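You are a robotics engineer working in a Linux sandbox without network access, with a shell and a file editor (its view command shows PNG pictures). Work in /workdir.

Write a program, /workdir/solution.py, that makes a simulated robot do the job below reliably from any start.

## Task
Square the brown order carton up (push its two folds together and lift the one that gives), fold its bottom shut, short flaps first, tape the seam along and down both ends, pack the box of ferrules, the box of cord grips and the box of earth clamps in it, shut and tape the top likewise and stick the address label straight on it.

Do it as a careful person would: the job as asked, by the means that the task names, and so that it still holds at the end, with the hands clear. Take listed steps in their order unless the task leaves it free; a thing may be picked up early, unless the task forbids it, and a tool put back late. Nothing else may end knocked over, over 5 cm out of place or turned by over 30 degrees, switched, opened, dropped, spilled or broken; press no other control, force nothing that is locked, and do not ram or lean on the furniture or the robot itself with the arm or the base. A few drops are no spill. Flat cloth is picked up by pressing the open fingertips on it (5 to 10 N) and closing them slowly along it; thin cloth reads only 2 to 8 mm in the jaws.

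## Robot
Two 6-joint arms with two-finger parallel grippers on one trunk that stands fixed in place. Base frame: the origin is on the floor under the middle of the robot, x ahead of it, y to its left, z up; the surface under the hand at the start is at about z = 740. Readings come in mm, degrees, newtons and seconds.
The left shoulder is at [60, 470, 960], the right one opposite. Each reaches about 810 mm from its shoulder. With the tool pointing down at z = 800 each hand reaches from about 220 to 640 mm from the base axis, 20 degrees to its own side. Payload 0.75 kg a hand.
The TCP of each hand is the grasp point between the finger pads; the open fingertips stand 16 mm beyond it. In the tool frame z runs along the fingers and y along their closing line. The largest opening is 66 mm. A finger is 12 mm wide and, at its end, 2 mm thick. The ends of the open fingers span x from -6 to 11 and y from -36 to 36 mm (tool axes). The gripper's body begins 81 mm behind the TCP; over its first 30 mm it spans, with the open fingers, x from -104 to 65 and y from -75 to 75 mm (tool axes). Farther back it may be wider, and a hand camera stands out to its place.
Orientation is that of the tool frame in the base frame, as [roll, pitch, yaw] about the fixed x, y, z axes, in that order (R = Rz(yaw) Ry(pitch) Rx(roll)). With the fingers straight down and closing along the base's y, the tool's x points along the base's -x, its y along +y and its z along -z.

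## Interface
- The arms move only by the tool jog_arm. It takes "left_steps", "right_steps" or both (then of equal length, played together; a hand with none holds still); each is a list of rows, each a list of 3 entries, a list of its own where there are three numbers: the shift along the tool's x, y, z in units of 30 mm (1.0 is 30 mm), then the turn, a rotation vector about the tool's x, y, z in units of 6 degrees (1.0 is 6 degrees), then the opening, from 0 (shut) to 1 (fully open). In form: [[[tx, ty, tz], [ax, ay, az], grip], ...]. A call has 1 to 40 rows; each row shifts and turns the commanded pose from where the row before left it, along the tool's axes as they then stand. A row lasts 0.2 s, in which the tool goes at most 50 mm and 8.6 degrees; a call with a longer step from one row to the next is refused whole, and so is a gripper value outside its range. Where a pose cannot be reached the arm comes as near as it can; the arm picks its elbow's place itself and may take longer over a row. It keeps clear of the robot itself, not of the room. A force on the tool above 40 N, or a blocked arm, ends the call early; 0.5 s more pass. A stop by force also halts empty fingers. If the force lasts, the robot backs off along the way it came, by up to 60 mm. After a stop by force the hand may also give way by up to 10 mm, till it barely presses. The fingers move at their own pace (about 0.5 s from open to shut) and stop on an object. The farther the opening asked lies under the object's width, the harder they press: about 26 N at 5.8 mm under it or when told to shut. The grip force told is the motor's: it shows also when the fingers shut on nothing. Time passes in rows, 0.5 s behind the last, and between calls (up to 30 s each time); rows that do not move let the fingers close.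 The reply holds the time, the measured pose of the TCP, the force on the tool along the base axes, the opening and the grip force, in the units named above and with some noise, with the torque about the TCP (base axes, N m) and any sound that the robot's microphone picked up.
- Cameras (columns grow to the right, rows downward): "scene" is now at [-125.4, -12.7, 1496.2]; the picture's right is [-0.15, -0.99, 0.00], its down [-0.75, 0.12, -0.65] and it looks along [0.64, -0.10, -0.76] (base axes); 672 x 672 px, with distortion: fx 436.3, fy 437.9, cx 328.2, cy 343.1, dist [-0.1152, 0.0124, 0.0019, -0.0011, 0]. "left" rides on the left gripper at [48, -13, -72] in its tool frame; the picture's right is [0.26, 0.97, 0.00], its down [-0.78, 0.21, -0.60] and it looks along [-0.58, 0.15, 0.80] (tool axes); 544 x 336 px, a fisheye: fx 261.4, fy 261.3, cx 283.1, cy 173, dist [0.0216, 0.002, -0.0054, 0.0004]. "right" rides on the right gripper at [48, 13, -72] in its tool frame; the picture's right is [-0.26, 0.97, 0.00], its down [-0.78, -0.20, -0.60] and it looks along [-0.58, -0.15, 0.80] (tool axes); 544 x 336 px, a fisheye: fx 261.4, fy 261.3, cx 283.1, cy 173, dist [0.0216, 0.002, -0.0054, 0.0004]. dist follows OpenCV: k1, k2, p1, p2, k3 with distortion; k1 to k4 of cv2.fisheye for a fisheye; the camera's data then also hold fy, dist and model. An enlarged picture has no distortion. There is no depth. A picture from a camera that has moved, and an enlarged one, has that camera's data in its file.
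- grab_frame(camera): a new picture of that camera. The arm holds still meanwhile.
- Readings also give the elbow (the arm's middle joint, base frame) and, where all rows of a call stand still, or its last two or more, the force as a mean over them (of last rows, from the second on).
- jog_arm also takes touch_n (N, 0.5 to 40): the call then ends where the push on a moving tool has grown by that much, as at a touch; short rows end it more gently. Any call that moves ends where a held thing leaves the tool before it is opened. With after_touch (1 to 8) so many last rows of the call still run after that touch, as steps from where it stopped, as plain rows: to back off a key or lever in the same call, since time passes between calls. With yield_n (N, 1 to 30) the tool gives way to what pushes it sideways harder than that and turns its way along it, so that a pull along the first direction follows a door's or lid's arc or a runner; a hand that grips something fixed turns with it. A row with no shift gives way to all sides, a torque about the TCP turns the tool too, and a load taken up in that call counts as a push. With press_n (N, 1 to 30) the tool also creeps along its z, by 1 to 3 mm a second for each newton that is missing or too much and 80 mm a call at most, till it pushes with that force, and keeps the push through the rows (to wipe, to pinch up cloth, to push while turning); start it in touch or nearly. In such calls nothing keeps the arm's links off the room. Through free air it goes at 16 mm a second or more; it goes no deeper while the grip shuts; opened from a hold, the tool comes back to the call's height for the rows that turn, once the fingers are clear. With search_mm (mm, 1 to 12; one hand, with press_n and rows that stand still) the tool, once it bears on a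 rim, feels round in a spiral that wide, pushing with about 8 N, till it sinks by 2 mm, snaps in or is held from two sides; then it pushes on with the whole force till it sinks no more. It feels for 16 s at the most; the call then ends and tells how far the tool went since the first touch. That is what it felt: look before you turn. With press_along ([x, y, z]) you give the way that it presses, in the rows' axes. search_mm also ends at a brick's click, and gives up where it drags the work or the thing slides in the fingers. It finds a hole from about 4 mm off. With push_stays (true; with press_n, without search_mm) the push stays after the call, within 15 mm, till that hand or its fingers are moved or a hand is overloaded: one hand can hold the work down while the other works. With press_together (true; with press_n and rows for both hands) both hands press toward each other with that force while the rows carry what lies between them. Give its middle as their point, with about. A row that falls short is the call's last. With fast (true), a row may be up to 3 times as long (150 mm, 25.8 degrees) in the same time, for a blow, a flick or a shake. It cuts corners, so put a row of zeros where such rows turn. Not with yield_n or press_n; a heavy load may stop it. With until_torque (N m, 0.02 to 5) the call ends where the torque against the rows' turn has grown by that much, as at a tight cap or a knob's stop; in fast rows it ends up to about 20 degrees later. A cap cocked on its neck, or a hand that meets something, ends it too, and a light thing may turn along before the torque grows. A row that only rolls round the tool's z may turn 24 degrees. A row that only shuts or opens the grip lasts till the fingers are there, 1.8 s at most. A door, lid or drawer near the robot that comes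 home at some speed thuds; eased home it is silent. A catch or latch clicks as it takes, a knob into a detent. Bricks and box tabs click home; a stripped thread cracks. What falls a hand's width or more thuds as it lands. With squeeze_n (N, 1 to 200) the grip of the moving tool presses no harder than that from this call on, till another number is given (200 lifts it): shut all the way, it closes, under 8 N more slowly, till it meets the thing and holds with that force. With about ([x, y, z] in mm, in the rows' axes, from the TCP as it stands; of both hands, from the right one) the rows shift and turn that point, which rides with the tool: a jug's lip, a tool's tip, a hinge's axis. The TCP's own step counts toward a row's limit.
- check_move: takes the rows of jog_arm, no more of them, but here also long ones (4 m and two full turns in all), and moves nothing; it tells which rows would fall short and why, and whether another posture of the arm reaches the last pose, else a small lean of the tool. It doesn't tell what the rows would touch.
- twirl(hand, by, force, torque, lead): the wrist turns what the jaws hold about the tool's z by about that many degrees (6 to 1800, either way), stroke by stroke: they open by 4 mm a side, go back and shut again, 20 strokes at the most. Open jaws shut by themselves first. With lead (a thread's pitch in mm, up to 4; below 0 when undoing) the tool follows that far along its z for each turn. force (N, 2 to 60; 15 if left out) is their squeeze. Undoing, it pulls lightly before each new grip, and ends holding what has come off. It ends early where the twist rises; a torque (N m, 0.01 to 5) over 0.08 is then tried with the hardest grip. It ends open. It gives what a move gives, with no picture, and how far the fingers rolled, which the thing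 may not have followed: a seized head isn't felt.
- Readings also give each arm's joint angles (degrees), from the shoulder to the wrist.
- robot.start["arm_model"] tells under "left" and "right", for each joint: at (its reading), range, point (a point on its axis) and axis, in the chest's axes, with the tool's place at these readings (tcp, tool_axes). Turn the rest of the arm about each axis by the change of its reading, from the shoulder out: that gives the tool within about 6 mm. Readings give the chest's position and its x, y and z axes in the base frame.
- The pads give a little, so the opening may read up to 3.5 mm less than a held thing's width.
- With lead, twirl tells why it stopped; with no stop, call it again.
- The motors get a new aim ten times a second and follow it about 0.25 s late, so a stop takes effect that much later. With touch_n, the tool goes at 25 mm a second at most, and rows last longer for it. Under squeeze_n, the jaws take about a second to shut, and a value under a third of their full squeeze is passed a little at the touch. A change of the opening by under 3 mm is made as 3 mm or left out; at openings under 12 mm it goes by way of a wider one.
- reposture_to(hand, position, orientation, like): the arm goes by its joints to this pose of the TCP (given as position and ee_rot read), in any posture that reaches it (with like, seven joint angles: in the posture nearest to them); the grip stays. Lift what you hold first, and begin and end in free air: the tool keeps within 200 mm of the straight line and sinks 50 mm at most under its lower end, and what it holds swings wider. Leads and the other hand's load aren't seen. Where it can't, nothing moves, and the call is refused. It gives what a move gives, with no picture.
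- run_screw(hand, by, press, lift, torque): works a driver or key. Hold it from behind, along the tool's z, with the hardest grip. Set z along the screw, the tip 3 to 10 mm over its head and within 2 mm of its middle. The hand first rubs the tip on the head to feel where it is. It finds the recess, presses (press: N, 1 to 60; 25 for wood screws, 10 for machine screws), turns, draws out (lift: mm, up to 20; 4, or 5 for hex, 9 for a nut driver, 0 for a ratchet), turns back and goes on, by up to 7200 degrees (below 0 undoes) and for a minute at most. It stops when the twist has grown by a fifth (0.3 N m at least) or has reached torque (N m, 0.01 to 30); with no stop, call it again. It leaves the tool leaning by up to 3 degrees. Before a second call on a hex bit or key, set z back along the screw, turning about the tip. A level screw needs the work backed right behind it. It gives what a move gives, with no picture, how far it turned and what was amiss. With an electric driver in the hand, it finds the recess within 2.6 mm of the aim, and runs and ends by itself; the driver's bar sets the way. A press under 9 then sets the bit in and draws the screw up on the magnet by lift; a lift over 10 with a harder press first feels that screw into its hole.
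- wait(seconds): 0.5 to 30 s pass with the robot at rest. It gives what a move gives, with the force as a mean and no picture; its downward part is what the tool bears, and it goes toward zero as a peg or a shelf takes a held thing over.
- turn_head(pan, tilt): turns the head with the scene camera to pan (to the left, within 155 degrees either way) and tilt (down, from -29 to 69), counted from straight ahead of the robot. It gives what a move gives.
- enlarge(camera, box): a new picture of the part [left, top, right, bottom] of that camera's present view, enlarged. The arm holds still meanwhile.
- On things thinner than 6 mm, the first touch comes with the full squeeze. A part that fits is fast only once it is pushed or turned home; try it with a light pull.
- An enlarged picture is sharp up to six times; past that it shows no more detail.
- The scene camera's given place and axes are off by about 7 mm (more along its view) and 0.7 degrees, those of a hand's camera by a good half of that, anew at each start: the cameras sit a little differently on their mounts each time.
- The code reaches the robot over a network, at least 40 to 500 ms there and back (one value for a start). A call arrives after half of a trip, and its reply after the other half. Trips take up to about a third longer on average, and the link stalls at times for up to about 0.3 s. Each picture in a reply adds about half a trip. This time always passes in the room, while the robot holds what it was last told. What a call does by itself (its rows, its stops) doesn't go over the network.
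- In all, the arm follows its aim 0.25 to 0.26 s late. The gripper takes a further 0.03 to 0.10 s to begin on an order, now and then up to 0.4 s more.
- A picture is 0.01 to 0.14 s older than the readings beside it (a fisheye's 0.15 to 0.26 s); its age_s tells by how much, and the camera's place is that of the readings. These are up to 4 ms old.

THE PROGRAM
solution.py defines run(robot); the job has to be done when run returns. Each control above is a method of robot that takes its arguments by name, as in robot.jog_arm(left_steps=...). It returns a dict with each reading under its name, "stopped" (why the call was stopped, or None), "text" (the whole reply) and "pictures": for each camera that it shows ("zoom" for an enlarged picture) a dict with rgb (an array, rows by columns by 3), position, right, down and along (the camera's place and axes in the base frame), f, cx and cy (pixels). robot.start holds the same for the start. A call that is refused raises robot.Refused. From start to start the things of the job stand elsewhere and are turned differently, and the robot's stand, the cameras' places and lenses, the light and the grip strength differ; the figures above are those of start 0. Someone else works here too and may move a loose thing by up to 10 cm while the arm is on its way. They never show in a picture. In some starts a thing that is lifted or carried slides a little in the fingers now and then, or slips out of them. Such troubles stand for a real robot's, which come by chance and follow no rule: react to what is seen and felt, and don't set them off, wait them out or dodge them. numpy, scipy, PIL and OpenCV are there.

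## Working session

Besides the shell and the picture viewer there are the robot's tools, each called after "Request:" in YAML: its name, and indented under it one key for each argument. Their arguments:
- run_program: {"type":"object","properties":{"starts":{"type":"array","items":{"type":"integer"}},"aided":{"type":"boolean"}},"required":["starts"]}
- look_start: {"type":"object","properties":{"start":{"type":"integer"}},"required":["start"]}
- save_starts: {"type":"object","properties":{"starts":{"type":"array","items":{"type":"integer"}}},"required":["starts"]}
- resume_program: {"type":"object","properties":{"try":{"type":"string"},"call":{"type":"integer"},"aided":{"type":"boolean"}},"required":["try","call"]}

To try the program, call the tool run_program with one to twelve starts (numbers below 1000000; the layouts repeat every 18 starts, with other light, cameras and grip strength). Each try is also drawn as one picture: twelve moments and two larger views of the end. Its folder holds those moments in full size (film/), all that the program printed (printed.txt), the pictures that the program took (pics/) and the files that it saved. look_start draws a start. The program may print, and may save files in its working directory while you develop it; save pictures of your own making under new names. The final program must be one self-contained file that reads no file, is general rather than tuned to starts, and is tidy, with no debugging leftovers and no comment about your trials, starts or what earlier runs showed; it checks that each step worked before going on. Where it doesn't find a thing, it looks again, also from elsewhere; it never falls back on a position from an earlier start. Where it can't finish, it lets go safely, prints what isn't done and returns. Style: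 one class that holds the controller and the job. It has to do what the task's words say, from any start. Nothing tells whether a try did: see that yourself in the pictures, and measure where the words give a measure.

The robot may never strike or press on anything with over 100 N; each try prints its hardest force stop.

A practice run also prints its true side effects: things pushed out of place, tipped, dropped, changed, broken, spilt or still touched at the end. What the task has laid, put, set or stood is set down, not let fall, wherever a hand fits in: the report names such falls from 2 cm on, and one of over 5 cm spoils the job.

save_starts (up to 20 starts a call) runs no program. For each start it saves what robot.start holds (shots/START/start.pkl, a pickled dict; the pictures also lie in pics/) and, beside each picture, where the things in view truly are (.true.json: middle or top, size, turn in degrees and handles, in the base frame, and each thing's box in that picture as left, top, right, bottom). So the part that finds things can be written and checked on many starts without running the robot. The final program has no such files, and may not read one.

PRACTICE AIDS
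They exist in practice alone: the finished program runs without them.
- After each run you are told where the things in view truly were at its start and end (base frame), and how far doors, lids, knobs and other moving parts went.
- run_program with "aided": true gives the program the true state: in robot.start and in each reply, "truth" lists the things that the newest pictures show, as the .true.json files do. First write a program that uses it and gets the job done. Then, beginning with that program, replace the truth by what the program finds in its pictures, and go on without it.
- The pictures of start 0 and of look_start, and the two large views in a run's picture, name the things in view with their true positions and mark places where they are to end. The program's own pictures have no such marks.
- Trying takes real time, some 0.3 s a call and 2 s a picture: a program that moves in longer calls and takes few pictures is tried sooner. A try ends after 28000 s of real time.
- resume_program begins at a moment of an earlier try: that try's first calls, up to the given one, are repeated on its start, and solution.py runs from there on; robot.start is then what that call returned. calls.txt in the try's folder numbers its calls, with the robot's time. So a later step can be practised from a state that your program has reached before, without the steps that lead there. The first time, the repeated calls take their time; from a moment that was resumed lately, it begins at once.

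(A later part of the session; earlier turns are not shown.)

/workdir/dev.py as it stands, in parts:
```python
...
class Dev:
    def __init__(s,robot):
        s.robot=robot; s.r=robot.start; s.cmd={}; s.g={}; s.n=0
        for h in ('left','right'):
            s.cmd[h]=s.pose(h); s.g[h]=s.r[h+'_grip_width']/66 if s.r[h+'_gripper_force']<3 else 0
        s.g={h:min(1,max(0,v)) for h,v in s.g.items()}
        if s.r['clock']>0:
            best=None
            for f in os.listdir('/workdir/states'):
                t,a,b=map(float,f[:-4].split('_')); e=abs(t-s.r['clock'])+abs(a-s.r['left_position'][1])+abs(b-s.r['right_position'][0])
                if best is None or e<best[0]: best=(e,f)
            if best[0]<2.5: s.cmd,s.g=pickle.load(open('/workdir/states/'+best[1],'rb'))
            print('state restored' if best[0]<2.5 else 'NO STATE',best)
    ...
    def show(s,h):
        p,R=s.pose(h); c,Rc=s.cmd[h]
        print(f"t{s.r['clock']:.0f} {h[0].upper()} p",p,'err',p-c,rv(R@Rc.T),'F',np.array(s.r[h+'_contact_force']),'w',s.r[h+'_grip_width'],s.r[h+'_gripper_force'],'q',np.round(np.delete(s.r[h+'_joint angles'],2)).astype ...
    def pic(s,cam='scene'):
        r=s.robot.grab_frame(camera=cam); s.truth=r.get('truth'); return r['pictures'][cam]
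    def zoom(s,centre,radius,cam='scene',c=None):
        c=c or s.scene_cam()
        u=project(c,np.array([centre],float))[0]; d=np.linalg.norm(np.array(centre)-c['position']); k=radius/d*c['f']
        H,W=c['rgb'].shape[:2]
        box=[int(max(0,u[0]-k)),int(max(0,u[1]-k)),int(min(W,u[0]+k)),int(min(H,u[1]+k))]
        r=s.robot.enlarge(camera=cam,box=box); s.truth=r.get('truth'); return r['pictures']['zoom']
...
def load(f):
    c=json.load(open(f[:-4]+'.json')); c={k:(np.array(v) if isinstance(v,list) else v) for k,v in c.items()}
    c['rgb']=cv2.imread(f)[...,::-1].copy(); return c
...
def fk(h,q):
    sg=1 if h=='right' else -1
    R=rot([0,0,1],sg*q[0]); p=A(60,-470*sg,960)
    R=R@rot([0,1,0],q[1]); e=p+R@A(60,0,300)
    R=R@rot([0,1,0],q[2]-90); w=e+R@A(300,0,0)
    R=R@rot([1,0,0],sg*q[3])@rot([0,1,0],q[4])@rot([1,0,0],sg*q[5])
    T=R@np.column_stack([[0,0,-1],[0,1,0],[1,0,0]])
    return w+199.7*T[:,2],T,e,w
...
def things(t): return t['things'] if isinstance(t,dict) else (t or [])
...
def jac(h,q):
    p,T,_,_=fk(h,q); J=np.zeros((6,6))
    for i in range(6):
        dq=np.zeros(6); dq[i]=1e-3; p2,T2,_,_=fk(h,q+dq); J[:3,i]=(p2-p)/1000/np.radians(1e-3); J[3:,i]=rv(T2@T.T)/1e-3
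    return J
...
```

```bash
mkdir -p /workdir/src && cd /workdir/src && cat > a_head.py <<'E'
"""Squares up, tapes, packs, shuts and labels an order carton with two soft arms.

Lengths are in mm, angles in degrees, forces in N, all in the base frame.  A hand's pose is the
place of its fingertips and the axes of its tool.
"""
import itertools
import re

import cv2
import numpy as np
from scipy.optimize import least_squares
from scipy.spatial.transform import Rotation

X, Y, Z = np.eye(3)
SIDE = {'left': 1, 'right': -1}
TABLE = 740.0
TIP = np.array([2.0, 0.0, 16.0])
LIMITS = np.array([[-172, 172], [-100, 68], [6, 174], [-172, 172], [-102, 122], [-172, 172]], float)
STIFFNESS = np.array([75, 270, 110, 58, 70, 8.0])
FRICTION = np.array([0.08, 0.65, 0.3, 0.05, 0.15, 0.2])
JOINT_STEP = np.array([4.5, 4.5, 5.5, 7, 7, 7])
PARK = np.array([0, -22, 110, 0, 92, 0.0])
SURVEY_POSTURES = ((67, 23, 100, -68, 33, -59), (75, 27, 91, -59, 78, -117), (52, 48, 54, -46, 109, -114),
                   (69, 53, 48, -53, 106, -76), (40, 36, 60, 10, 95, 103), (43, 45, 60, 60, 75, 27),
                   (10, 12, 114, 65, 57, 88), (-5, 20, 102, 58, 85, 70))
WOOD = np.array([205, 165, 105.0])
BOXES = {'ferrules': (100, 50, 42), 'cord grips': (85, 55, 45), 'earth clamps': (110, 48, 40)}


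def vec(*parts):
    return np.array(parts, float)


def norm(v):
    return float(np.linalg.norm(v))


def unit(v):
    return v / norm(v)


def sind(angle):
    return np.sin(np.radians(angle))


def cosd(angle):
    return np.cos(np.radians(angle))


def heading(angle):
    return vec(cosd(angle), sind(angle), 0)


def bearing(v):
    return float(np.degrees(np.arctan2(v[1], v[0])))


def wrap(angle, period=360):
    return (angle + period / 2) % period - period / 2


def level(point, z):
    return vec(point[0], point[1], z)


def spin(vector):
    """The rotation matrix of a rotation vector."""
    return cv2.Rodrigues(np.radians(np.asarray(vector, float)))[0]


def turn_of(matrix):
    return np.degrees(Rotation.from_matrix(matrix).as_rotvec())


def frame(z, x):
    """Tool axes with the fingers along z and the hand camera on the side of x."""
    z = unit(z)
    x = unit(x - z * (x @ z))
    return np.column_stack([x, np.cross(z, x), z])


def lattice(*axes):
    return np.stack(np.meshgrid(*axes, indexing='ij'), -1).reshape(-1, len(axes)).astype(float)


def arm_chain(hand, q):
    """Fingertips, tool axes, and a point and the direction of each joint's axis."""
    sign = -SIDE[hand]
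    shoulder = vec(60, 470 * SIDE[hand], 960)
    waist = spin(Z * sign * q[0])
    elbow = shoulder + waist @ spin(Y * q[1]) @ vec(60, 0, 300)
    forearm = waist @ spin(Y * (q[1] + q[2] - 90))
    wrist = elbow + 300 * forearm[:, 0]
    bent = forearm @ spin(X * sign * q[3]) @ spin(Y * q[4])
    axes = bent @ spin(X * sign * q[5]) @ np.column_stack([-Z, Y, X])
    points = np.array([shoulder, shoulder, elbow, wrist, wrist, wrist])
    directions = np.array([sign * Z, waist[:, 1], waist[:, 1], sign * forearm[:, 0], bent[:, 1], sign * bent[:, 0]])
    return wrist + axes @ (TIP + 199.7 * Z), axes, points, directions


def forward(hand, q):
    return arm_chain(hand, q)[:2]


def inverse(hand, tip, axes, flipped=False):
    """Joint angles for a pose, or None where it is out of reach."""
    sign = -SIDE[hand]
    wrist = tip - axes @ (TIP + 199.7 * Z) - vec(60, 470 * SIDE[hand], 960)
    span, upper = norm(wrist), np.hypot(60, 300)
    if not 40 < span < upper + 298:
        return None
    rise = np.degrees(np.arcsin(wrist[2] / span) + np.arccos((upper ** 2 + span ** 2 - 300 ** 2) / (2 * upper * span)))
    pitch = 180 - rise - np.degrees(np.arccos((upper ** 2 + 300 ** 2 - span ** 2) / (600 * upper)))
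    shoulder = 90 - rise - np.degrees(np.arctan2(60, 300))
    rest = (spin(Z * bearing(wrist)) @ spin(Y * pitch)).T @ axes @ np.column_stack([-Z, Y, X]).T
    roll, twist = np.degrees(np.arctan2([rest[1, 0], rest[0, 1]], [-rest[2, 0], rest[0, 2]]))
    bend = np.degrees(np.arccos(np.clip(rest[0, 0], -1, 1)))
    if flipped:
        roll, bend, twist = wrap(roll + 180), -bend, wrap(twist + 180)
    q = vec(sign * bearing(wrist), shoulder, pitch - shoulder + 90, sign * roll, bend, sign * twist)
    return q if np.all((q > LIMITS[:, 0]) & (q < LIMITS[:, 1])) else None


def hand_hull(hand, opening):
    """Points on the outside of a hand, from its fingertips in the tool's axes."""
    parts = [lattice((-18, 22), np.linspace(-75, 75, 7), (-72, -98)), lattice((-40, 12), (-28, 28), (-110, -130)),
             lattice((43, 59), -13 * SIDE[hand] + vec(-9, 9), (-72, -90))]
    parts += [lattice((x,), (-22, 0, 22), (z,)) for x, z in ((-102, -93), (-113, -116), (-72, -136), (-62, -113))]
    parts += [np.array([33 * heading(a) + z * Z for a in range(0, 360, 45)]) for z in (-140, -175, -215)]
    for back, side in itertools.product((0, 15, 33, 50, 66), (-1, 1)):
        across = side * (opening / 2 + vec(0.09 * back, 2 + 0.38 * back))
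        parts.append(lattice((-3.5 - 0.28 * back, 7.5 + 0.34 * back), across, (16 - back,)))
    return np.vstack(parts) - TIP


def project(camera, points):
    local = (points - camera['position']) @ camera['axes']
    x, y = local[..., 0] / local[..., 2], local[..., 1] / local[..., 2]
    if camera.get('model') == 'fisheye':
        angle = np.arctan2(np.hypot(local[..., 0], local[..., 1]), local[..., 2])
        gain = angle * np.polyval([*camera['dist'][::-1], 1], angle ** 2) / (np.hypot(x, y) + 1e-12)
        x, y = x * gain, y * gain
    elif camera.get('model') == 'radial':
        k1, k2, p1, p2, k3 = camera['dist']
        r2 = x * x + y * y
        gain = np.polyval([k3, k2, k1, 1], r2)
        x, y = x * gain + 2 * p1 * x * y + p2 * (r2 + 2 * x * x), y * gain + p1 * (r2 + 2 * y * y) + 2 * p2 * x * y
    return np.stack([camera['f'] * x + camera['cx'], camera.get('fy', camera['f']) * y + camera['cy']], -1)


def fisheye_rays(camera, pixels):
    """Directions through pixels of a hand camera, in that camera's axes."""
    lens = np.array([[camera['f'], 0, camera['cx']], [0, camera['fy'], camera['cy']], [0, 0, 1]])
    flat = cv2.fisheye.undistortPoints(pixels.reshape(-1, 1, 2).astype(float), lens, np.array(camera['dist'], float))
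    return np.c_[flat.reshape(-1, 2), np.ones(len(pixels))]


def on_height(origin, rays, z):
    return origin + rays * ((z - origin[2]) / rays[:, 2])[:, None]


def sample(image, pixels):
    """Interpolated values of an image at pixels; zero outside it."""
    flat = pixels.reshape(-1, 2).astype(np.float32)
    padded = np.vstack([flat, np.zeros((-len(flat) % 256, 2), np.float32)]).reshape(-1, 256, 2)
    values = cv2.remap(image, padded, None, cv2.INTER_LINEAR)
    return values.reshape(-1, *image.shape[2:])[:len(flat)].reshape(*pixels.shape[:-1], *image.shape[2:])


def climb(score, start, steps, rounds=3):
    """A local maximum of score, by steps along each parameter that are halved round by round."""
    best = np.array(start, float)
    top = score(best)
    for size in 0.5 ** np.arange(rounds):
        for _ in range(12):
            before = top
            for i, sign in itertools.product(np.flatnonzero(steps), (1, -1)):
                trial = best.copy()
                trial[i] += sign * size * steps[i]
                value = score(trial)
                if value > top:
                    best, top = trial, value
            if top == before:
                break
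    return best, top


E
cat > b_motion.py <<'E'
class Packer:
    """The controller of both arms, what it sees, and the job.  A step that fails raises RuntimeError."""

    def __init__(self, robot):
        self.robot = robot
        self.now = robot.start
        self.offset = {hand: np.zeros(6) for hand in SIDE}
        self.trim = {hand: np.zeros(6) for hand in SIDE}
        self.slack = {hand: np.zeros(6) for hand in SIDE}
        self.aim = {hand: self.joints(hand) for hand in SIDE}
        self.goal = {hand: (self.joints(hand), 66.0, np.zeros(3)) for hand in SIDE}
        self.adrift = set(SIDE)
        self.carried = {hand: np.zeros((0, 3)) for hand in SIDE}
        self.heard = ''
        self.scene_error = np.zeros(6)
        self.tint = np.ones(3)
        self.obstacles = {'platform': (vec(-325, 0, 833), 0, 500, 900), 'unknown': (vec(600, 0, 862), 0, 400, 900)}

    # ------------------------------------------------------------------ moving the arms

    def joints(self, hand):
        return np.delete(self.now[hand + '_joint angles'], 2) + self.offset[hand]

    def pose(self, hand):
        return forward(hand, self.joints(hand))

    def target(self, hand):
        return forward(hand, self.goal[hand][0])

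    def width(self, hand):
        return self.now[hand + '_grip_width']

    def deflection(self, hand, q, force):
        """How far the soft joints give when the fingertips push with a force."""
        tip, _, points, directions = arm_chain(hand, q)
        return np.degrees(np.cross(directions, tip - points) @ force / 1000 / STIFFNESS)

    def plan_rows(self, hand, path):
        """Rows along a path of (joints, opening, force), each with the controller's state after it."""
        aim, slack = self.aim[hand], self.slack[hand]
        q, _, force = self.goal[hand]
        last = q + self.deflection(hand, q, force)
        rows = []
        for step in path:
            loaded = step[0] + self.deflection(hand, step[0], step[2])
            slack = np.clip(slack + (loaded - last) / 0.3, -1, 1)
            tip, axes = forward(hand, aim)
            aim, last = loaded - self.offset[hand] + self.trim[hand] + FRICTION * slack, loaded
            to, onto = forward(hand, aim)
            shift = axes.T @ (to - onto @ TIP - tip) + TIP
            rows.append((shift, turn_of(axes.T @ onto), step, aim, slack))
        return rows

    def play(self, paths, **options):
        """Runs joint paths together.  False where a force or a limit ended them early."""
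        count = max(map(len, paths.values()))
        paths = {hand: path + path[-1:] * (count - len(path)) for hand, path in paths.items()}
        while count:
            rows = {hand: self.plan_rows(hand, path[:40]) for hand, path in paths.items()}
            steps = {}
            for hand, planned in rows.items():
                steps[hand + '_steps'] = [[(shift / 30).tolist(), (turn / 6).tolist(), step[1] / 66]
                                          for shift, turn, step, _, _ in planned]
            long = [i for planned in rows.values() for i, row in enumerate(planned)
                    if norm(row[0]) > 49 or norm(row[1]) > 8.5]
            if long:
                self.split_row(paths, min(long))
                count += 1
                if count > 600:
                    raise RuntimeError('a move could not be cut into rows')
                continue
            self.now = self.robot.jog_arm(**steps, **options)
            text = self.now['text']
            self.heard += ' '.join(re.findall(r'heard.*', text))
            stopped = bool(self.now['stopped']) or 'out of reach' in text
            done = min(count, 40)
            if stopped:
                row = re.search(r'row (\d+)', text)
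                done = int(np.clip(int(row.group(1)), 1, done)) if row else done
            for hand, planned in rows.items():
                self.goal[hand], self.aim[hand], self.slack[hand] = planned[done - 1][2:]
            if stopped and 'held thing left' not in text:
                for hand in paths:
                    self.aim[hand] = self.joints(hand) - self.offset[hand]
                    self.goal[hand] = (self.joints(hand), self.goal[hand][1], np.zeros(3))
                    self.adrift.add(hand)
                return False
            paths = {hand: path[done:] for hand, path in paths.items()}
            count -= done
        return True

    def split_row(self, paths, index):
        for hand, path in paths.items():
            before = path[index - 1] if index else (self.aim[hand] + self.offset[hand] - self.trim[hand],
                                                    self.goal[hand][1], np.zeros(3))
            path.insert(index, tuple((a + b) / 2 for a, b in zip(before, path[index])))

    def move(self, speed=12, turn=5, rest=1, left=None, right=None, **options):
        """Straight moves through waypoints (fingertips, axes[, opening[, force]]); None keeps a part."""
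        ways = {hand: way if isinstance(way, list) else [way]
                for hand, way in (('left', left), ('right', right)) if way is not None}
        last = {hand: (*self.target(hand), *self.goal[hand][1:]) for hand in ways}
        paths = {hand: [] for hand in ways}
        for i in range(max(map(len, ways.values()))):
            ends = {}
            for hand, way in ways.items():
                given = (*way[min(i, len(way) - 1)], None, None)
                ends[hand] = [old if new is None else new for old, new in zip(last[hand][:3], given)]
                ends[hand].append(np.zeros(3) if given[3] is None else given[3])
            count = int(np.ceil(max(max(norm(end[0] - last[hand][0]) / speed, norm(end[3] - last[hand][3]) / 3,
                                        norm(turn_of(end[1] @ last[hand][1].T)) / turn, 1)
                                    for hand, end in ends.items())))
            for (hand, end), part in itertools.product(ends.items(), np.arange(1, count + 1) / count):
                tip, axes, opening, force = last[hand]
                axes = spin(part * turn_of(end[1] @ axes.T)) @ axes
                q = inverse(hand, tip + part * (end[0] - tip), axes, self.goal[hand][0][4] < 0)
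                if q is None:
                    raise RuntimeError(f'the {hand} hand cannot reach {np.round(end[0])}')
                paths[hand].append((q, opening + part * (end[2] - opening), force + part * (end[3] - force)))
            last = ends
        return self.play({hand: path + path[-1:] * rest for hand, path in paths.items()}, **options)

    def shift(self, hand, by, speed=15):
        return self.move(speed, **{hand: (self.target(hand)[0] + by, None)})

    def grip(self, hand, opening, rows=3):
        q, _, force = self.goal[hand]
        return self.play({hand: [(q, opening, force)] * rows})

    def settle(self, *hands):
        """Makes up for sag and friction, with the hands in free air."""
        for _ in range(3):
            off = [hand for hand in hands if norm(self.pose(hand)[0] - self.target(hand)[0]) > 1.5]
            if not off:
                break
            for hand in off:
                self.trim[hand] += 0.8 * (self.goal[hand][0] - self.joints(hand))
            self.play({hand: [self.goal[hand]] * 2 for hand in off})

    def anchor(self, hand):
        """Gives the arm an absolute command, so that later rows start from a known one."""
        read = self.joints(hand) - self.offset[hand]
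        tip, axes = forward(hand, read)
        try:
            self.now = self.robot.reposture_to(
                hand=hand, position=(tip - axes @ TIP).tolist(), like=np.insert(read, 2, 0).tolist(),
                orientation=Rotation.from_matrix(axes).as_euler('xyz', degrees=True).tolist())
        except self.robot.Refused:
            return
        self.aim[hand], self.trim[hand] = read, np.zeros(6)
        self.adrift.discard(hand)

    # ------------------------------------------------------------------ free ways

    def clearance(self, hand, q, opening, ignore=()):
        """The least distance of the hand, its load and the forearm from the table and the things."""
        tip, axes, joints, _ = arm_chain(hand, q)
        points = np.vstack([hand_hull(hand, opening), self.carried[hand]]) @ axes.T + tip
        points = np.vstack([points, np.linspace(joints[2], joints[3], 6) - 35 * Z])
        least = np.inf if 'table' in ignore else points[:, 2].min() - TABLE
        for name, (top, yaw, half_length, half_width) in self.obstacles.items():
            if name not in ignore:
                local = (points - top) @ spin(Z * yaw)
                gaps = np.c_[abs(local[:, :2]) - (half_length, half_width), local[:, 2]]
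                least = min(least, (np.linalg.norm(np.maximum(gaps, 0), axis=1) + np.minimum(gaps.max(1), 0)).min())
        return least

    def joint_line(self, start, end, pace=1.0):
        """Steps along a straight line of the joints; the wrist passes its straight posture in one step."""
        if start[4] * end[4] < 0 and abs(end[4] - start[4]) > 7:
            middle = start + (end - start) * start[4] / (start[4] - end[4])
            step = np.eye(6)[4] * 3 * np.sign(end[4])
            return self.joint_line(start, middle - step, pace) + [middle + step] + \
                self.joint_line(middle + step, end, pace)
        count = int(np.max(abs(end - start) / JOINT_STEP) / pace) + 1
        return list(np.linspace(start, end, count + 1)[1:])

    def route(self, hand, end, opening, pace):
        """The shortest clear way of the joints, straight or by way of raised postures."""
        start = self.goal[hand][0]
        need = min(15, *(self.clearance(hand, q, opening) - 3 for q in (start, end)))

        def raised(q):
            tip, axes = forward(hand, q)
            found = [inverse(hand, tip + lift * Z + aside * SIDE[hand] * Y, axes, q[4] < 0)
                     for lift, aside in ((50, 0), (110, 0), (180, 0), (260, 0), (110, 80), (200, 120))]
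            return [[]] + [[q] for q in found if q is not None]

        ways = [[start, *first, *middle, *second, end]
                for first, second, middle in itertools.product(raised(start), raised(end), ([], [PARK]))]
        for way in sorted(ways, key=lambda way: np.max(abs(np.diff(way, axis=0)) / JOINT_STEP, axis=1).sum()):
            path = [q for a, b in zip(way, way[1:]) for q in self.joint_line(a, b, pace)]
            if all(self.clearance(hand, q, opening) >= need for q in path):
                return path
        raise RuntimeError(f'no clear way for the {hand} hand')

    def travel(self, pace=1.0, **ends):
        """Takes hands through free air to (fingertips, axes, opening[, flipped wrist]) or (joints, opening)."""
        paths = {}
        for hand, end in ends.items():
            if len(end) == 2:
                q, opening = end
            else:
                q, opening = inverse(hand, end[0], end[1], *end[3:]), end[2]
            if q is None:
                raise RuntimeError(f'the {hand} hand cannot reach {np.round(end[0])}')
            if hand in self.adrift:
                self.anchor(hand)
            path = self.route(hand, q, max(opening, self.goal[hand][1]), pace)
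            paths[hand] = [(q, opening, np.zeros(3)) for q in path + path[-1:]]
        if not self.play(paths):
            raise RuntimeError('a hand was stopped on its way')
        for hand in ends:
            self.trim[hand] += 0.8 * (self.goal[hand][0] - self.joints(hand))

    def park(self, *hands):
        away = [hand for hand in hands or SIDE if norm(self.goal[hand][0] - PARK) > 1]
        if away:
            self.travel(**{hand: (PARK, 66) for hand in away})

    def best_posture(self, hand, choices, ignore=(), margin=8):
        """The first choice whose poses (fingertips, axes, opening) are all in reach and clear, else the clearest."""
        best = None
        for choice, poses in choices:
            joints = [inverse(hand, *pose[:2]) for pose in poses]
            if any(q is None or q[4] < 8 or q[2] < 30 for q in joints):
                continue
            gap = min(self.clearance(hand, q, pose[2], ignore) for q, pose in zip(joints, poses))
            if gap >= margin:
                return choice
            if gap > 0 and (best is None or gap > best[0]):
                best = (gap, choice)
        return best and best[1]

E
cat > c_calib.py <<'E'
    # ------------------------------------------------------------------ pictures and calibration

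    def camera(self, picture, error=np.zeros(6)):
        axes = np.column_stack([picture['right'], picture['down'], picture['along']])
        return dict(picture, position=picture['position'] + error[:3], axes=spin(error[3:]) @ axes)

    def look(self, centre, radius):
        """An enlarged picture round a point, with true camera place and even colours."""
        pixel = project(self.overview, centre)
        half = radius * self.overview['f'] / norm(centre - self.overview['position'])
        size = self.overview['rgb'].shape[1::-1]
        box = np.clip(np.r_[pixel - half, pixel + half], 0, [*size, *size])
        self.now = self.robot.enlarge(camera='scene', box=[int(edge) for edge in box])
        view = self.camera(self.now['pictures']['zoom'], self.scene_error)
        view['rgb'] = (view['rgb'] * self.tint).astype(np.float32)
        return view

    def plan_view(self, views, points):
        """The colours at points, blended from the views that show them."""
        total, weights = np.zeros(points.shape), np.zeros(points.shape[:-1])
        for view in views:
            pixels = project(view, points)
            inside = np.minimum(pixels, np.subtract(view['rgb'].shape[1::-1], 1) - pixels).min(-1)
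            weight = np.clip(inside, 0, 200) ** 2 * ((points - view['position']) @ view['axes'][:, 2] > 20)
            total += sample(view['rgb'], pixels) * weight[..., None]
            weights += weight
        return (total / np.maximum(weights, 1e-9)[..., None]).astype(np.float32)

    def table_grid(self, z=TABLE, step=1):
        xs, ys = np.arange(190, 720, step), np.arange(-720, 520, step)
        return lattice(xs, ys, (z,)).reshape(len(xs), len(ys), 3)

    def woody(self, image):
        hue, saturation, value = cv2.split(cv2.cvtColor(cv2.GaussianBlur(image, (0, 0), 1), cv2.COLOR_RGB2HSV))
        return (hue > 16) & (hue < 68) & (saturation > 0.14) & (saturation < 0.69) & (value > 75)

    def grain(self, image):
        grey = np.log(image.mean(2) + 10)
        band = cv2.GaussianBlur(grey, (0, 0), 1.2) - cv2.GaussianBlur(grey, (0, 0), 6)
        return band / np.sqrt(cv2.GaussianBlur(band * band, (0, 0), 8) + 1e-5)

    def match_grain(self, view, surface, reference, usable, reach, half=20):
        """Pairs of places where a hand camera and the scene camera show the same patch of the table."""
        image = self.plan_view([view], surface)
        whole = cv2.erode(self.woody(image).astype(np.uint8), np.ones((2 * half + 7,) * 2, np.uint8), borderValue=0)
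        grain, pairs = self.grain(image), []
        for i, j in np.argwhere(whole[::16, ::16]) * 16:
            top, left = max(0, i - half - reach), max(0, j - half - reach)
            fit = cv2.matchTemplate(reference[top:i + half + reach + 1, left:j + half + reach + 1],
                                    grain[i - half:i + half + 1, j - half:j + half + 1], cv2.TM_CCOEFF_NORMED)
            _, peak, _, (u, v) = cv2.minMaxLoc(fit)
            found = (top + v + half, left + u + half)
            if peak > 0.45 and 0 < u < fit.shape[1] - 1 and 0 < v < fit.shape[0] - 1 and usable[found]:
                fine = [(a - b) / (2 * (a + b - 2 * peak) - 1e-9) for a, b in (fit[[v - 1, v + 1], u], fit[v, [u - 1, u + 1]])]
                pairs.append((surface[i, j], surface[found] + vec(*fine, 0)))
        return np.array(pairs).reshape(-1, 2, 3)

    def register(self, picture, surface, reference, usable):
        """Rays of a hand camera and the places on the table that they truly meet, or None."""
        error = np.zeros(6)
        for reach, scale in ((48, 6), (16, 2), (5, 0.6)):
            view = self.camera(picture, error)
            pairs = self.match_grain(view, surface, reference, usable, reach)
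            if len(pairs) < 12:
                return None
            rays, places = (pairs[:, 0] - view['position']) @ view['axes'], pairs[:, 1]

            def misses(trial):
                moved = self.camera(picture, trial)
                hits = on_height(moved['position'], rays @ moved['axes'].T, places[:, 2])
                return np.r_[(hits - places)[:, :2].ravel(), scale * trial / (15, 15, 15, 4, 4, 4)]

            for width in (3 * scale, scale):
                error = least_squares(misses, error, loss='cauchy', f_scale=width).x
        good = np.flatnonzero(np.linalg.norm(misses(error)[:-6].reshape(-1, 2), axis=1) < 1)
        if len(good) < max(30, 0.4 * len(pairs)):
            return None
        good = good[np.linspace(0, len(good) - 1, 30).astype(int)]
        return rays[good], places[good]

    def fingertip_rays(self, pictures):
        """Rays to the outer corners of both open fingertips, which all pictures of a hand share."""
        grey = np.percentile([picture['rgb'].mean(2) for picture in pictures], 70, axis=0)
        dark = (grey < 0.55 * np.median(grey[40:100, 200:340])).astype(np.uint8)
        dark[:70] = dark[:, :120] = dark[:, -120:] = 0
        _, labels, stats, _ = cv2.connectedComponentsWithStats(cv2.morphologyEx(dark, cv2.MORPH_OPEN, np.ones((2, 2))))
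        fingers = sorted(np.argsort(-stats[1:, 4])[:2] + 1, key=lambda label: stats[label, 0])
        corners = []
        for label, inward in zip(fingers, (1, -1)):
            pixels = np.argwhere(labels == label)[:, ::-1]
            corners.append(pixels[np.argmin(pixels @ (-0.5 * inward, 1))])
        return fisheye_rays(pictures[0], np.array(corners)) if len(corners) == 2 else None

    def calibrate(self, views, flat):
        """Finds the joints' offsets and the cameras' errors from the wood grain that all cameras see."""
        surface = self.table_grid()
        along, across, _ = np.moveaxis((surface - flat['centre']) @ spin(Z * flat['yaw']), -1, 0)
        card = (abs(along) < 172) & (abs(across) < 127)
        surface[card, 2] = np.interp(along[card], (-170, -30, 170), (747, 753, 749))
        image = self.plan_view(views, surface)
        reference = self.grain(image)
        usable = cv2.erode(self.woody(image).astype(np.uint8), np.ones((31, 31), np.uint8))
        sights, mounts, corners = [], {}, {}
        for hand in SIDE:
            pictures = []
            for posture in SURVEY_POSTURES:
                self.travel(**{hand: (vec(*posture), 66)})
                self.grip(hand, 66, rows=1)
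                self.now = self.robot.grab_frame(camera=hand)
                picture = self.now['pictures'][hand]
                pictures.append(picture)
                read = self.joints(hand) - self.offset[hand]
                tip, axes = forward(hand, read)
                mounts[hand] = (axes.T @ (picture['position'] - tip), axes.T @ self.camera(picture)['axes'])
                found = self.register(picture, surface, reference, usable)
                if found:
                    sights.append((hand, read, mounts[hand], *found))
            self.park(hand)
            corners[hand] = self.fingertip_rays(pictures)
        if any(sum(sight[0] == hand for sight in sights) < 4 for hand in SIDE):
            return False
        eye = views[0]['position']

        def misses(values):
            scene, arms = values[:6], dict(zip(SIDE, values[6:].reshape(2, 12)))
            out = [values / np.r_[5, 5, 5, 0.6, 0.6, 0.6, np.tile([3] * 6 + [4] * 3 + [0.4] * 3, 2)]]
            for hand, read, (place, turn), rays, places in sights:
                tip, axes = forward(hand, read + arms[hand][:6])
                hits = on_height(tip + axes @ (place + arms[hand][6:9]),
                                 rays @ (axes @ spin(arms[hand][9:]) @ turn).T, places[:, 2])
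                true = on_height(eye + scene[:3], (places - eye) @ spin(scene[3:]).T, places[:, 2])
                out.append((hits - true)[:, :2].ravel() / 1.5)
            for hand, (place, turn) in mounts.items():
                if corners[hand] is not None:
                    hits = on_height(place + arms[hand][6:9], corners[hand] @ (spin(arms[hand][9:]) @ turn).T, 0)
                    out.append((hits[:, :2] - [(5.4, -33.9), (5.4, 33.1)]).ravel() / 0.5)
            return np.concatenate(out)

        fit = least_squares(misses, np.zeros(30), loss='soft_l1')
        if np.median(abs(fit.fun)) > 1:
            return False
        self.scene_error = self.scene_error + fit.x[:6]
        for hand, arm in zip(SIDE, fit.x[6:].reshape(2, 12)):
            self.trim[hand] += arm[:6] - self.offset[hand]
            self.offset[hand] = arm[:6]
        return True

E
cd /workdir; python3 - <<'E'
import sys; sys.path.insert(0,'/workdir')
import dev, numpy as np, time
exec(open('src/a_head.py').read())
rng=np.random.default_rng(0)
for h in SIDE:
    for i in range(200):
        q=rng.uniform(LIMITS[:,0]*.5,LIMITS[:,1]*.9); q[2]=rng.uniform(30,150); q[1]=rng.uniform(0,50)
        p,R=forward(h,q); p0,R0,_,_=dev.fk(h,q)
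        assert abs(p-R@TIP-p0).max()<1e-6 and abs(R-R0).max()<1e-9
        q2=inverse(h,p,R,q[4]<0)
        if q2 is None or abs(q2-q).max()>1e-5: print('ik',q,q2)
    t,_,P,D=arm_chain(h,q); J=dev.jac(h,q); print(abs(np.cross(D,t-R@TIP-P)/1000-J[:3].T).max())
t=time.time(); [forward(h,q) for i in range(1000)]; print(time.time()-t); t=time.time(); [hand_hull(h,66) for i in range(1000)]; print(time.time()-t, hand_hull(h,66).shape)
E
grep -h "held thing" runs/05[1-5]_start3/printed.txt | head -3; grep -h "out of reach\|blocked" runs/0[67]*_start3/printed.txt | head -5 | cut -c1-400; python3 -c "
import pickle;d=pickle.load(open('/workdir/shots/0/start.pkl','rb'));print(d.keys());print({k:(type(v),v if k!='rgb' else v.shape) for k,v in d['pictures']['left'].items()})"; cat runs/077_start0/pics/005_zoom.json
```

```text
3.4188521391559368e-06
3.89676243933712e-06
0.08198833465576172
0.6502304077148438 (120, 3)
   ! stopped in row 2 (right hand): the held thing left the tool; the commanded pose is now the measured one
   ! stopped in row 11 (right hand): the held thing left the tool; the commanded pose is now the measured one
   ! right hand out of reach, approached as far as the arm can: row 15 (row 15: the arm can't take that pose from this posture; short by 14.0 mm and 1.0 degrees)
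dict_keys(['stopped', 'text', 'clock', 'left_position', 'left_ee_rot', 'left_contact_force', 'left_moment', 'left_grip_width', 'left_gripper_force', 'left_joint angles', 'left_elbow', 'right_position', 'right_ee_rot', 'right_contact_force', 'right_moment', 'right_grip_width', 'right_gripper_force', 'right_joint angles', 'right_elbow', 'chest position', 'chest axes', 'head pan, tilt', 'pictures', 'arm_model'])
{'position': (<class 'numpy.ndarray'>, array([ 287.4,   95.2, 1074.8])), 'right': (<class 'numpy.ndarray'>, array([-0.2539,  0.9672,  0.0138])), 'down': (<class 'numpy.ndarray'>, array([0.781 , 0.1966, 0.5928])), 'along': (<class 'numpy.ndarray'>, array([ 0.5706,  0.1613, -0.8053])), 'f': (<class 'float'>, 261.4), 'cx': (<class 'float'>, 283.1), 'cy': (<class 'float'>, 173.0), 'fy': (<class 'float'>, 261.3), 'dist': (<class 'numpy.ndarray'>, array([ 0.0216,  0.002 , -0.0054,  0.0004])), 'model': (<class 'str'>, 'fisheye'), 'age_s': (<class 'float'>, 0.19), 'rgb': (<class 'numpy.ndarray'>, (336, 544, 3))}
{"position": [-125.5, -12.7, 1496.2], "right": [-0.1531, -0.9882, 0.0], "down": [-0.754, 0.1168, -0.6464], "along": [0.6388, -0.099, -0.763], "f": 2010.0, "cx": -128.2, "cy": 79.7, "age_s": 0.043}
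```

```bash
cd /workdir/src && python3 - <<'E'
s=open('a_head.py').read()
s=s.replace("import itertools\n","import functools\nimport itertools\n").replace("def hand_hull(hand, opening):","@functools.lru_cache(None)\ndef hand_hull(hand, opening):")
s+='''def carton_axes(carton):
    """Columns: along the long walls, across them, and toward the end whose flaps are worked on."""
    ahead = heading(carton['yaw'])
    left = np.cross(Z, ahead)
    return np.column_stack({'tube': (-left, Z, -ahead), 'side': (Z, left, -ahead)}.get(carton['lie'], (ahead, left, Z)))


def carton_faces(carton):
    """The walls and flaps as (corner, side, side).  Flaps are counted near, left, far, right."""
    slant = 70 * heading(carton['angle'])
    corners = [-100 * X - slant, -100 * X + slant, 100 * X + slant, 100 * X - slant]
    other = 90 if carton['lie'] in ('side', 'upright') else 0
    faces = []
    for i, corner in enumerate(corners):
        side = corners[(i + 1) % 4] - corner
        out, hinge = unit(np.cross(Z, side)), 57.5 if i % 2 else 53.5
        faces.append((corner + 3.5 * out - hinge * Z, side, 2 * hinge * Z))
        for end, fold in ((Z, carton['flaps'][i]), (-Z, other)):
            face = cosd(fold) * out + sind(fold) * end
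            faces.append((corner + hinge * end + 3.5 * face + 2 * unit(side), side - 4 * unit(side),
                          70 * (cosd(fold) * end - sind(fold) * out)))
    height = {'tube': 3.5 + slant[1], 'legs': 125.5, 'side': 103.5, 'upright': 61}[carton['lie']]
    faces = np.array(faces) @ carton_axes(carton).T
    faces[:, 0] += level(carton['centre'], TABLE + height)
    return faces


def block_faces(top, yaw, size):
    length, width, height = size * spin(Z * yaw).T.T.T.T.T.T.T.T.T if False else (spin(Z * yaw) * size).T
    corner = top - (length + width) / 2
    return np.array([(corner, length, width), (corner, length, -height), (corner, width, -height),
                     (corner + width, length, -height), (corner + length, width, -height)])


def outline(faces, eye, spacing=9):
    """Points and directions on those edges of the faces that can be seen from eye."""
    corner, first, second = faces[:, 0], faces[:, 1], faces[:, 2]
    starts = np.vstack([corner, corner, corner + first, corner + second])
    spans = np.vstack([first, second, second, first])
    lengths = np.linalg.norm(spans, axis=1)
    counts = np.round(lengths / spacing + 0.013).astype(int)
    edge = np.repeat(np.arange(len(counts)), counts)
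    part = (np.arange(len(edge)) - np.repeat(np.cumsum(counts) - counts, counts) + 0.5) / counts[edge]
    points = starts[edge] + part[:, None] * spans[edge]
    dual = np.linalg.inv(np.stack([first, second, np.cross(first, second)], -1))
    origin = np.einsum('fij,fj->fi', dual, eye - corner)[:, None]
    rays = (points - eye) @ dual.transpose(0, 2, 1)
    depth = -origin[..., 2] / (rays[..., 2] + 1e-15)
    hits = origin[..., :2] + depth[..., None] * rays[..., :2]
    seen = ~((abs(hits - 0.5) < 0.515).all(-1) & (depth > 0) & (depth < 0.995)).any(0)
    return points[seen], (spans / np.maximum(lengths, 1e-9)[:, None])[edge][seen]


'''
s=s.replace("size * spin(Z * yaw).T.T.T.T.T.T.T.T.T if False else (spin(Z * yaw) * size).T","(spin(Z * yaw) * size).T")
open('a_head.py','w').write(s)
s=open('b_motion.py').read()
s=s.replace("hand_hull(hand, opening)","hand_hull(hand, round(opening))")
s=s.replace('''            if stopped and 'held thing left' not in text:
                for hand in paths:
                    self.aim[hand] = self.joints(hand) - self.offset[hand]
                    self.goal[hand] = (self.joints(hand), self.goal[hand][1], np.zeros(3))
                    self.adrift.add(hand)
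                return False
''','''            if stopped:
                self.adrift.update(paths)
                self.aim.update({hand: self.joints(hand) - self.offset[hand] for hand in paths})
                if 'held thing left' not in text:
                    self.goal.update({hand: (self.joints(hand), self.goal[hand][1], np.zeros(3)) for hand in paths})
                    return False
''')
open('b_motion.py','w').write(s)
s=open('c_calib.py').read()
s=s.replace("            self.trim[hand] += arm[:6] - self.offset[hand]\n","")
s=s.replace("along, across, _ = np.moveaxis(","across, along, _ = np.moveaxis(").replace("(-170, -30, 170), (747, 753, 749)","(-170, 30, 170), (749, 753, 747)")
open('c_calib.py','w').write(s)
E
cat > d_vision.py <<'E'
    # ------------------------------------------------------------------ finding things

    def edge_field(self, image, scale):
        """Per pixel, how clear an edge is there, as the cosine and sine of twice its direction."""
        smooth = cv2.GaussianBlur(np.log(image + 12), (0, 0), scale)
        gx, gy = (cv2.Sobel(smooth, -1, *order) * scale / 8 for order in ((1, 0), (0, 1)))
        xx, yy, xy = (gx * gx).sum(2), (gy * gy).sum(2), (gx * gy).sum(2)
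        field = np.dstack([yy - xx, -2 * xy]) / (xx + yy + 0.06 ** 2)[..., None]
        return cv2.GaussianBlur(field, (0, 0), 0.7 * scale)

    def agreement(self, view, field, points, directions, shifts=np.zeros((1, 3))):
        """How much of some edges the picture shows, for each of some shifts, and how much it could show."""
        along = project(view, points + directions) - project(view, points)
        twice = (along[:, 0] + 1j * along[:, 1]) ** 2
        twice /= np.sqrt(abs(twice)) + 1e-9
        seen = sample(field, project(view, points + shifts[:, None]))
        return seen[..., 0] @ twice.real + seen[..., 1] @ twice.imag, abs(twice).sum() + 1e-9

    def sweep(self, view, faces_at, start, reach, swing, paint=None, keep=3):
        """The likeliest places (x, y, yaw) of a shape, within reach and swing of start."""
        field = self.edge_field(view['rgb'], 2.5)
        span = np.arange(-reach, reach + 1, 5)
        shifts = lattice(span, span, (0,))
        found = []
        for yaw in start[2] + np.arange(-swing, swing + 1, 4):
            faces = faces_at(vec(start[0], start[1], yaw))
            scores, most = self.agreement(view, field, *outline(faces, view['position'], 14), shifts)
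            scores /= most
            if paint is not None:
                inside = faces[0, 0] + lattice((0.15, 0.5, 0.85), (0.2, 0.5, 0.8)) @ faces[0, 1:]
                scores += 0.5 * sample(paint, project(view, inside + shifts[:, None])).mean(1)
            found.append((scores.max(), vec(*(start[:2] + shifts[scores.argmax(), :2]), yaw)))
        return [place for _, place in sorted(found, key=lambda item: -item[0])[:keep]]

    def fit_carton(self, view, guess, reach, swing, loose):
        """The carton that fits a view best, and how well.  loose maps flaps to the range of their folds."""
        def shaped(values):
            rest = values[3:] if len(values) > 3 else (guess['angle'], *guess['flaps'])
            return dict(guess, centre=vec(values[0], values[1], 0), yaw=values[2], angle=rest[0], flaps=list(rest[1:]))

        def measure(values, field):
            seen, most = self.agreement(view, field, *outline(carton_faces(shaped(values)), view['position']))
            return seen[0], most

        def score(values, field):
            seen, most = measure(values, field)
            return seen - 0.2 * most - 0.02 * (values[3] - guess['angle']) ** 2

        coarse, fine = (self.edge_field(view['rgb'], scale) for scale in (2, 1))
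        flat = guess['angle'] < 10
        steps = vec(3, 3, 1.5, 0 if flat else 2, *[4 * (i in loose) for i in range(4)])
        fits = []
        for place in self.sweep(view, lambda v: carton_faces(shaped(v)), vec(*guess['centre'][:2], guess['yaw']),
                                reach, swing):
            values = climb(lambda v: score(v, coarse), np.r_[place, guess['angle'], guess['flaps']],
                           steps * (np.arange(8) < 4), 2)[0]
            for i, (low, high) in loose.items():
                trials = [np.where(np.arange(8) == 4 + i, fold, values) for fold in np.arange(low, high + 1, 2.5)]
                values = max(trials, key=lambda v: score(v, fine))
            fits.append((score(values, fine), values))
        values = climb(lambda v: score(v, fine), max(fits, key=lambda fit: fit[0])[1], steps / 2)[0]
        seen, most = measure(values, fine)
        return shaped(values), seen / most

    def fit_block(self, view, size, z, start, reach, swing, paint):
        """The place (x, y, yaw) of a block whose top is at z and has the colour that paint marks, and how well it fits."""
        def faces_at(values):
            return block_faces(level(values, z), values[2], size)[:5 if size[2] else 1]

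        def score(values):
            faces = faces_at(values)
            seen, most = self.agreement(view, fine, *outline(faces[:1], view['position'], 4))
            inside = faces[0, 0] + lattice(np.linspace(0.08, 0.92, 5), np.linspace(0.1, 0.9, 4)) @ faces[0, 1:]
            return seen[0] / most * min(1, 0.3 + sample(paint, project(view, inside)).mean())

        fine = self.edge_field(view['rgb'], 1.2)
        places = self.sweep(view, faces_at, start, reach, swing, paint, keep=5)
        return max((climb(score, place, (2, 2, 2)) for place in places), key=lambda fit: fit[1])

E
cat > ../build.sh <<'E'
#!/bin/sh
cd /workdir; cat src/[a-z]_*.py > job.py
E
chmod +x ../build.sh; cd ..; ./build.sh
cat > v/t.py <<'E'
import sys; sys.path.insert(0,'/workdir')
from job import *
import dev, glob, time, pickle
np.set_printoptions(precision=1,suppress=True,linewidth=200)
def blank():
    p=Packer.__new__(Packer); p.scene_error=np.zeros(6); p.tint=np.ones(3); return p
def view(p,f):
    c=p.camera(dev.load(f) if isinstance(f,str) else f); c['rgb']=c['rgb'].astype(np.float32); return c
def draw(v,pts,txt=''):
    im=np.clip(v['rgb'][...,::-1],0,255).astype(np.uint8).copy()
    for u in project(v,pts): cv2.circle(im,tuple(np.round(u).astype(int)),1,(255,0,0),-1)
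    cv2.putText(im,txt,(4,18),0,.55,(0,0,255),2); return cv2.resize(im,(672,672))
def tile(ims,n=3,w=560):
    ims=[cv2.resize(i,(w,w),interpolation=cv2.INTER_AREA) for i in ims]; ims+=[ims[0]*0]*(-len(ims)%n)
    cv2.imwrite('/workdir/v/m.png',np.vstack([np.hstack(ims[i:i+n]) for i in range(0,len(ims),n)]))
E
cat > v/t1.py <<'E'
from t import *
p=blank(); Zs=lambda r:sorted(glob.glob(f'/workdir/runs/{r}_start3/pics/*zoom.png')); ims=[]
S={0:(60,100),2:(60,100)}; Lg={1:(-5,90),3:(-5,90)}
for f,lie,c,fl,lo in ((Zs('044')[0],'tube',(330,-170),[0]*4,{}),(Zs('044')[-1],'legs',(380,-130),[0]*4,{}),(Zs('055')[0],'legs',(380,-130),[90,0,90,0],S),(Zs('055')[-1],'legs',(380,-130),[90,50,90,50],Lg),(Zs('067')[-1],'legs',(380,-130),[90]*4,{}),(Zs('076')[0],'upright',(350,-130),[0]*4,{})):
    v=view(p,f); t=time.time(); k,q=p.fit_carton(v,dict(lie=lie,centre=vec(*c,0),yaw=0,angle=88,flaps=fl),60,20,lo)
    print(k['centre'],round(k['yaw'],1),k['angle'],k['flaps'],round(q,2),round(time.time()-t,1)); ims.append(draw(v,outline(carton_faces(k),v['position'])[0],'%.2f'%q))
tile(ims)
E
cd v; python3 t1.py; head -2 ../runs/044_start3/printed.txt | cut -c1-200;  tail -1 ../runs/044_start3/printed.txt| cut -c1-200; head -2 ../runs/055_start3/printed.txt| cut -c1-250; head -2 ../runs/076_start3/printed.txt| cut -c1-100
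```

```text
[ 325.8 -159.6    0. ] -2.6 92.0 [np.float64(0.0), np.float64(0.0), np.float64(0.0), np.float64(0.0)] 0.35 0.4
[ 384.6 -150.     0. ] -3.8 84.75 [np.float64(0.0), np.float64(0.0), np.float64(0.0), np.float64(0.0)] 0.33 0.5
[ 390.2 -142.6    0. ] -8.2 87.75 [np.float64(95.5), np.float64(0.0), np.float64(96.0), np.float64(0.0)] 0.47 0.5
[ 386.5 -136.1    0. ] -7.2 87.5 [np.float64(90.0), np.float64(53.0), np.float64(90.0), np.float64(53.0)] 0.48 0.6
[ 389.6 -134.6    0. ] -13.5 87.5 [np.float64(90.0), np.float64(90.0), np.float64(90.0), np.float64(90.0)] 0.34 0.3
[ 322.2 -151.9    0. ] 3.0 93.0 [np.float64(0.0), np.float64(0.0), np.float64(0.0), np.float64(0.0)] 0.33 0.4
state restored (0.9999999999999716, '84.8_199_318.pkl')
   C theta 90.6 ([329.0, -169.0, 742.0], -92.0, 0) {}
   C theta 85.3 ([399.0, -88.0, 866.0], 176.0, 90) {'back T': 1.6}
state restored (0.30000000000001137, '264.2_200_473.pkl')
t264 r err [-1.7 -0.3  1.3] F [-11.3  -8.1  -5.3] w 66.0   C theta 87.2 ([408.0, -79.0, 866.0], 173.0, 90) {'left B': 91.5, 'back B': 1.2, 'right B': 90.3}
state restored (0.7000000000000917, '550.4_-21_342.pkl')
  C [ 326.  -159.8] 4.0 [('fer', [-8.0, 276.0, 25.0], -87.0, 0), ('cor', [84.0, 271.0, 26.0], -95.0,
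```

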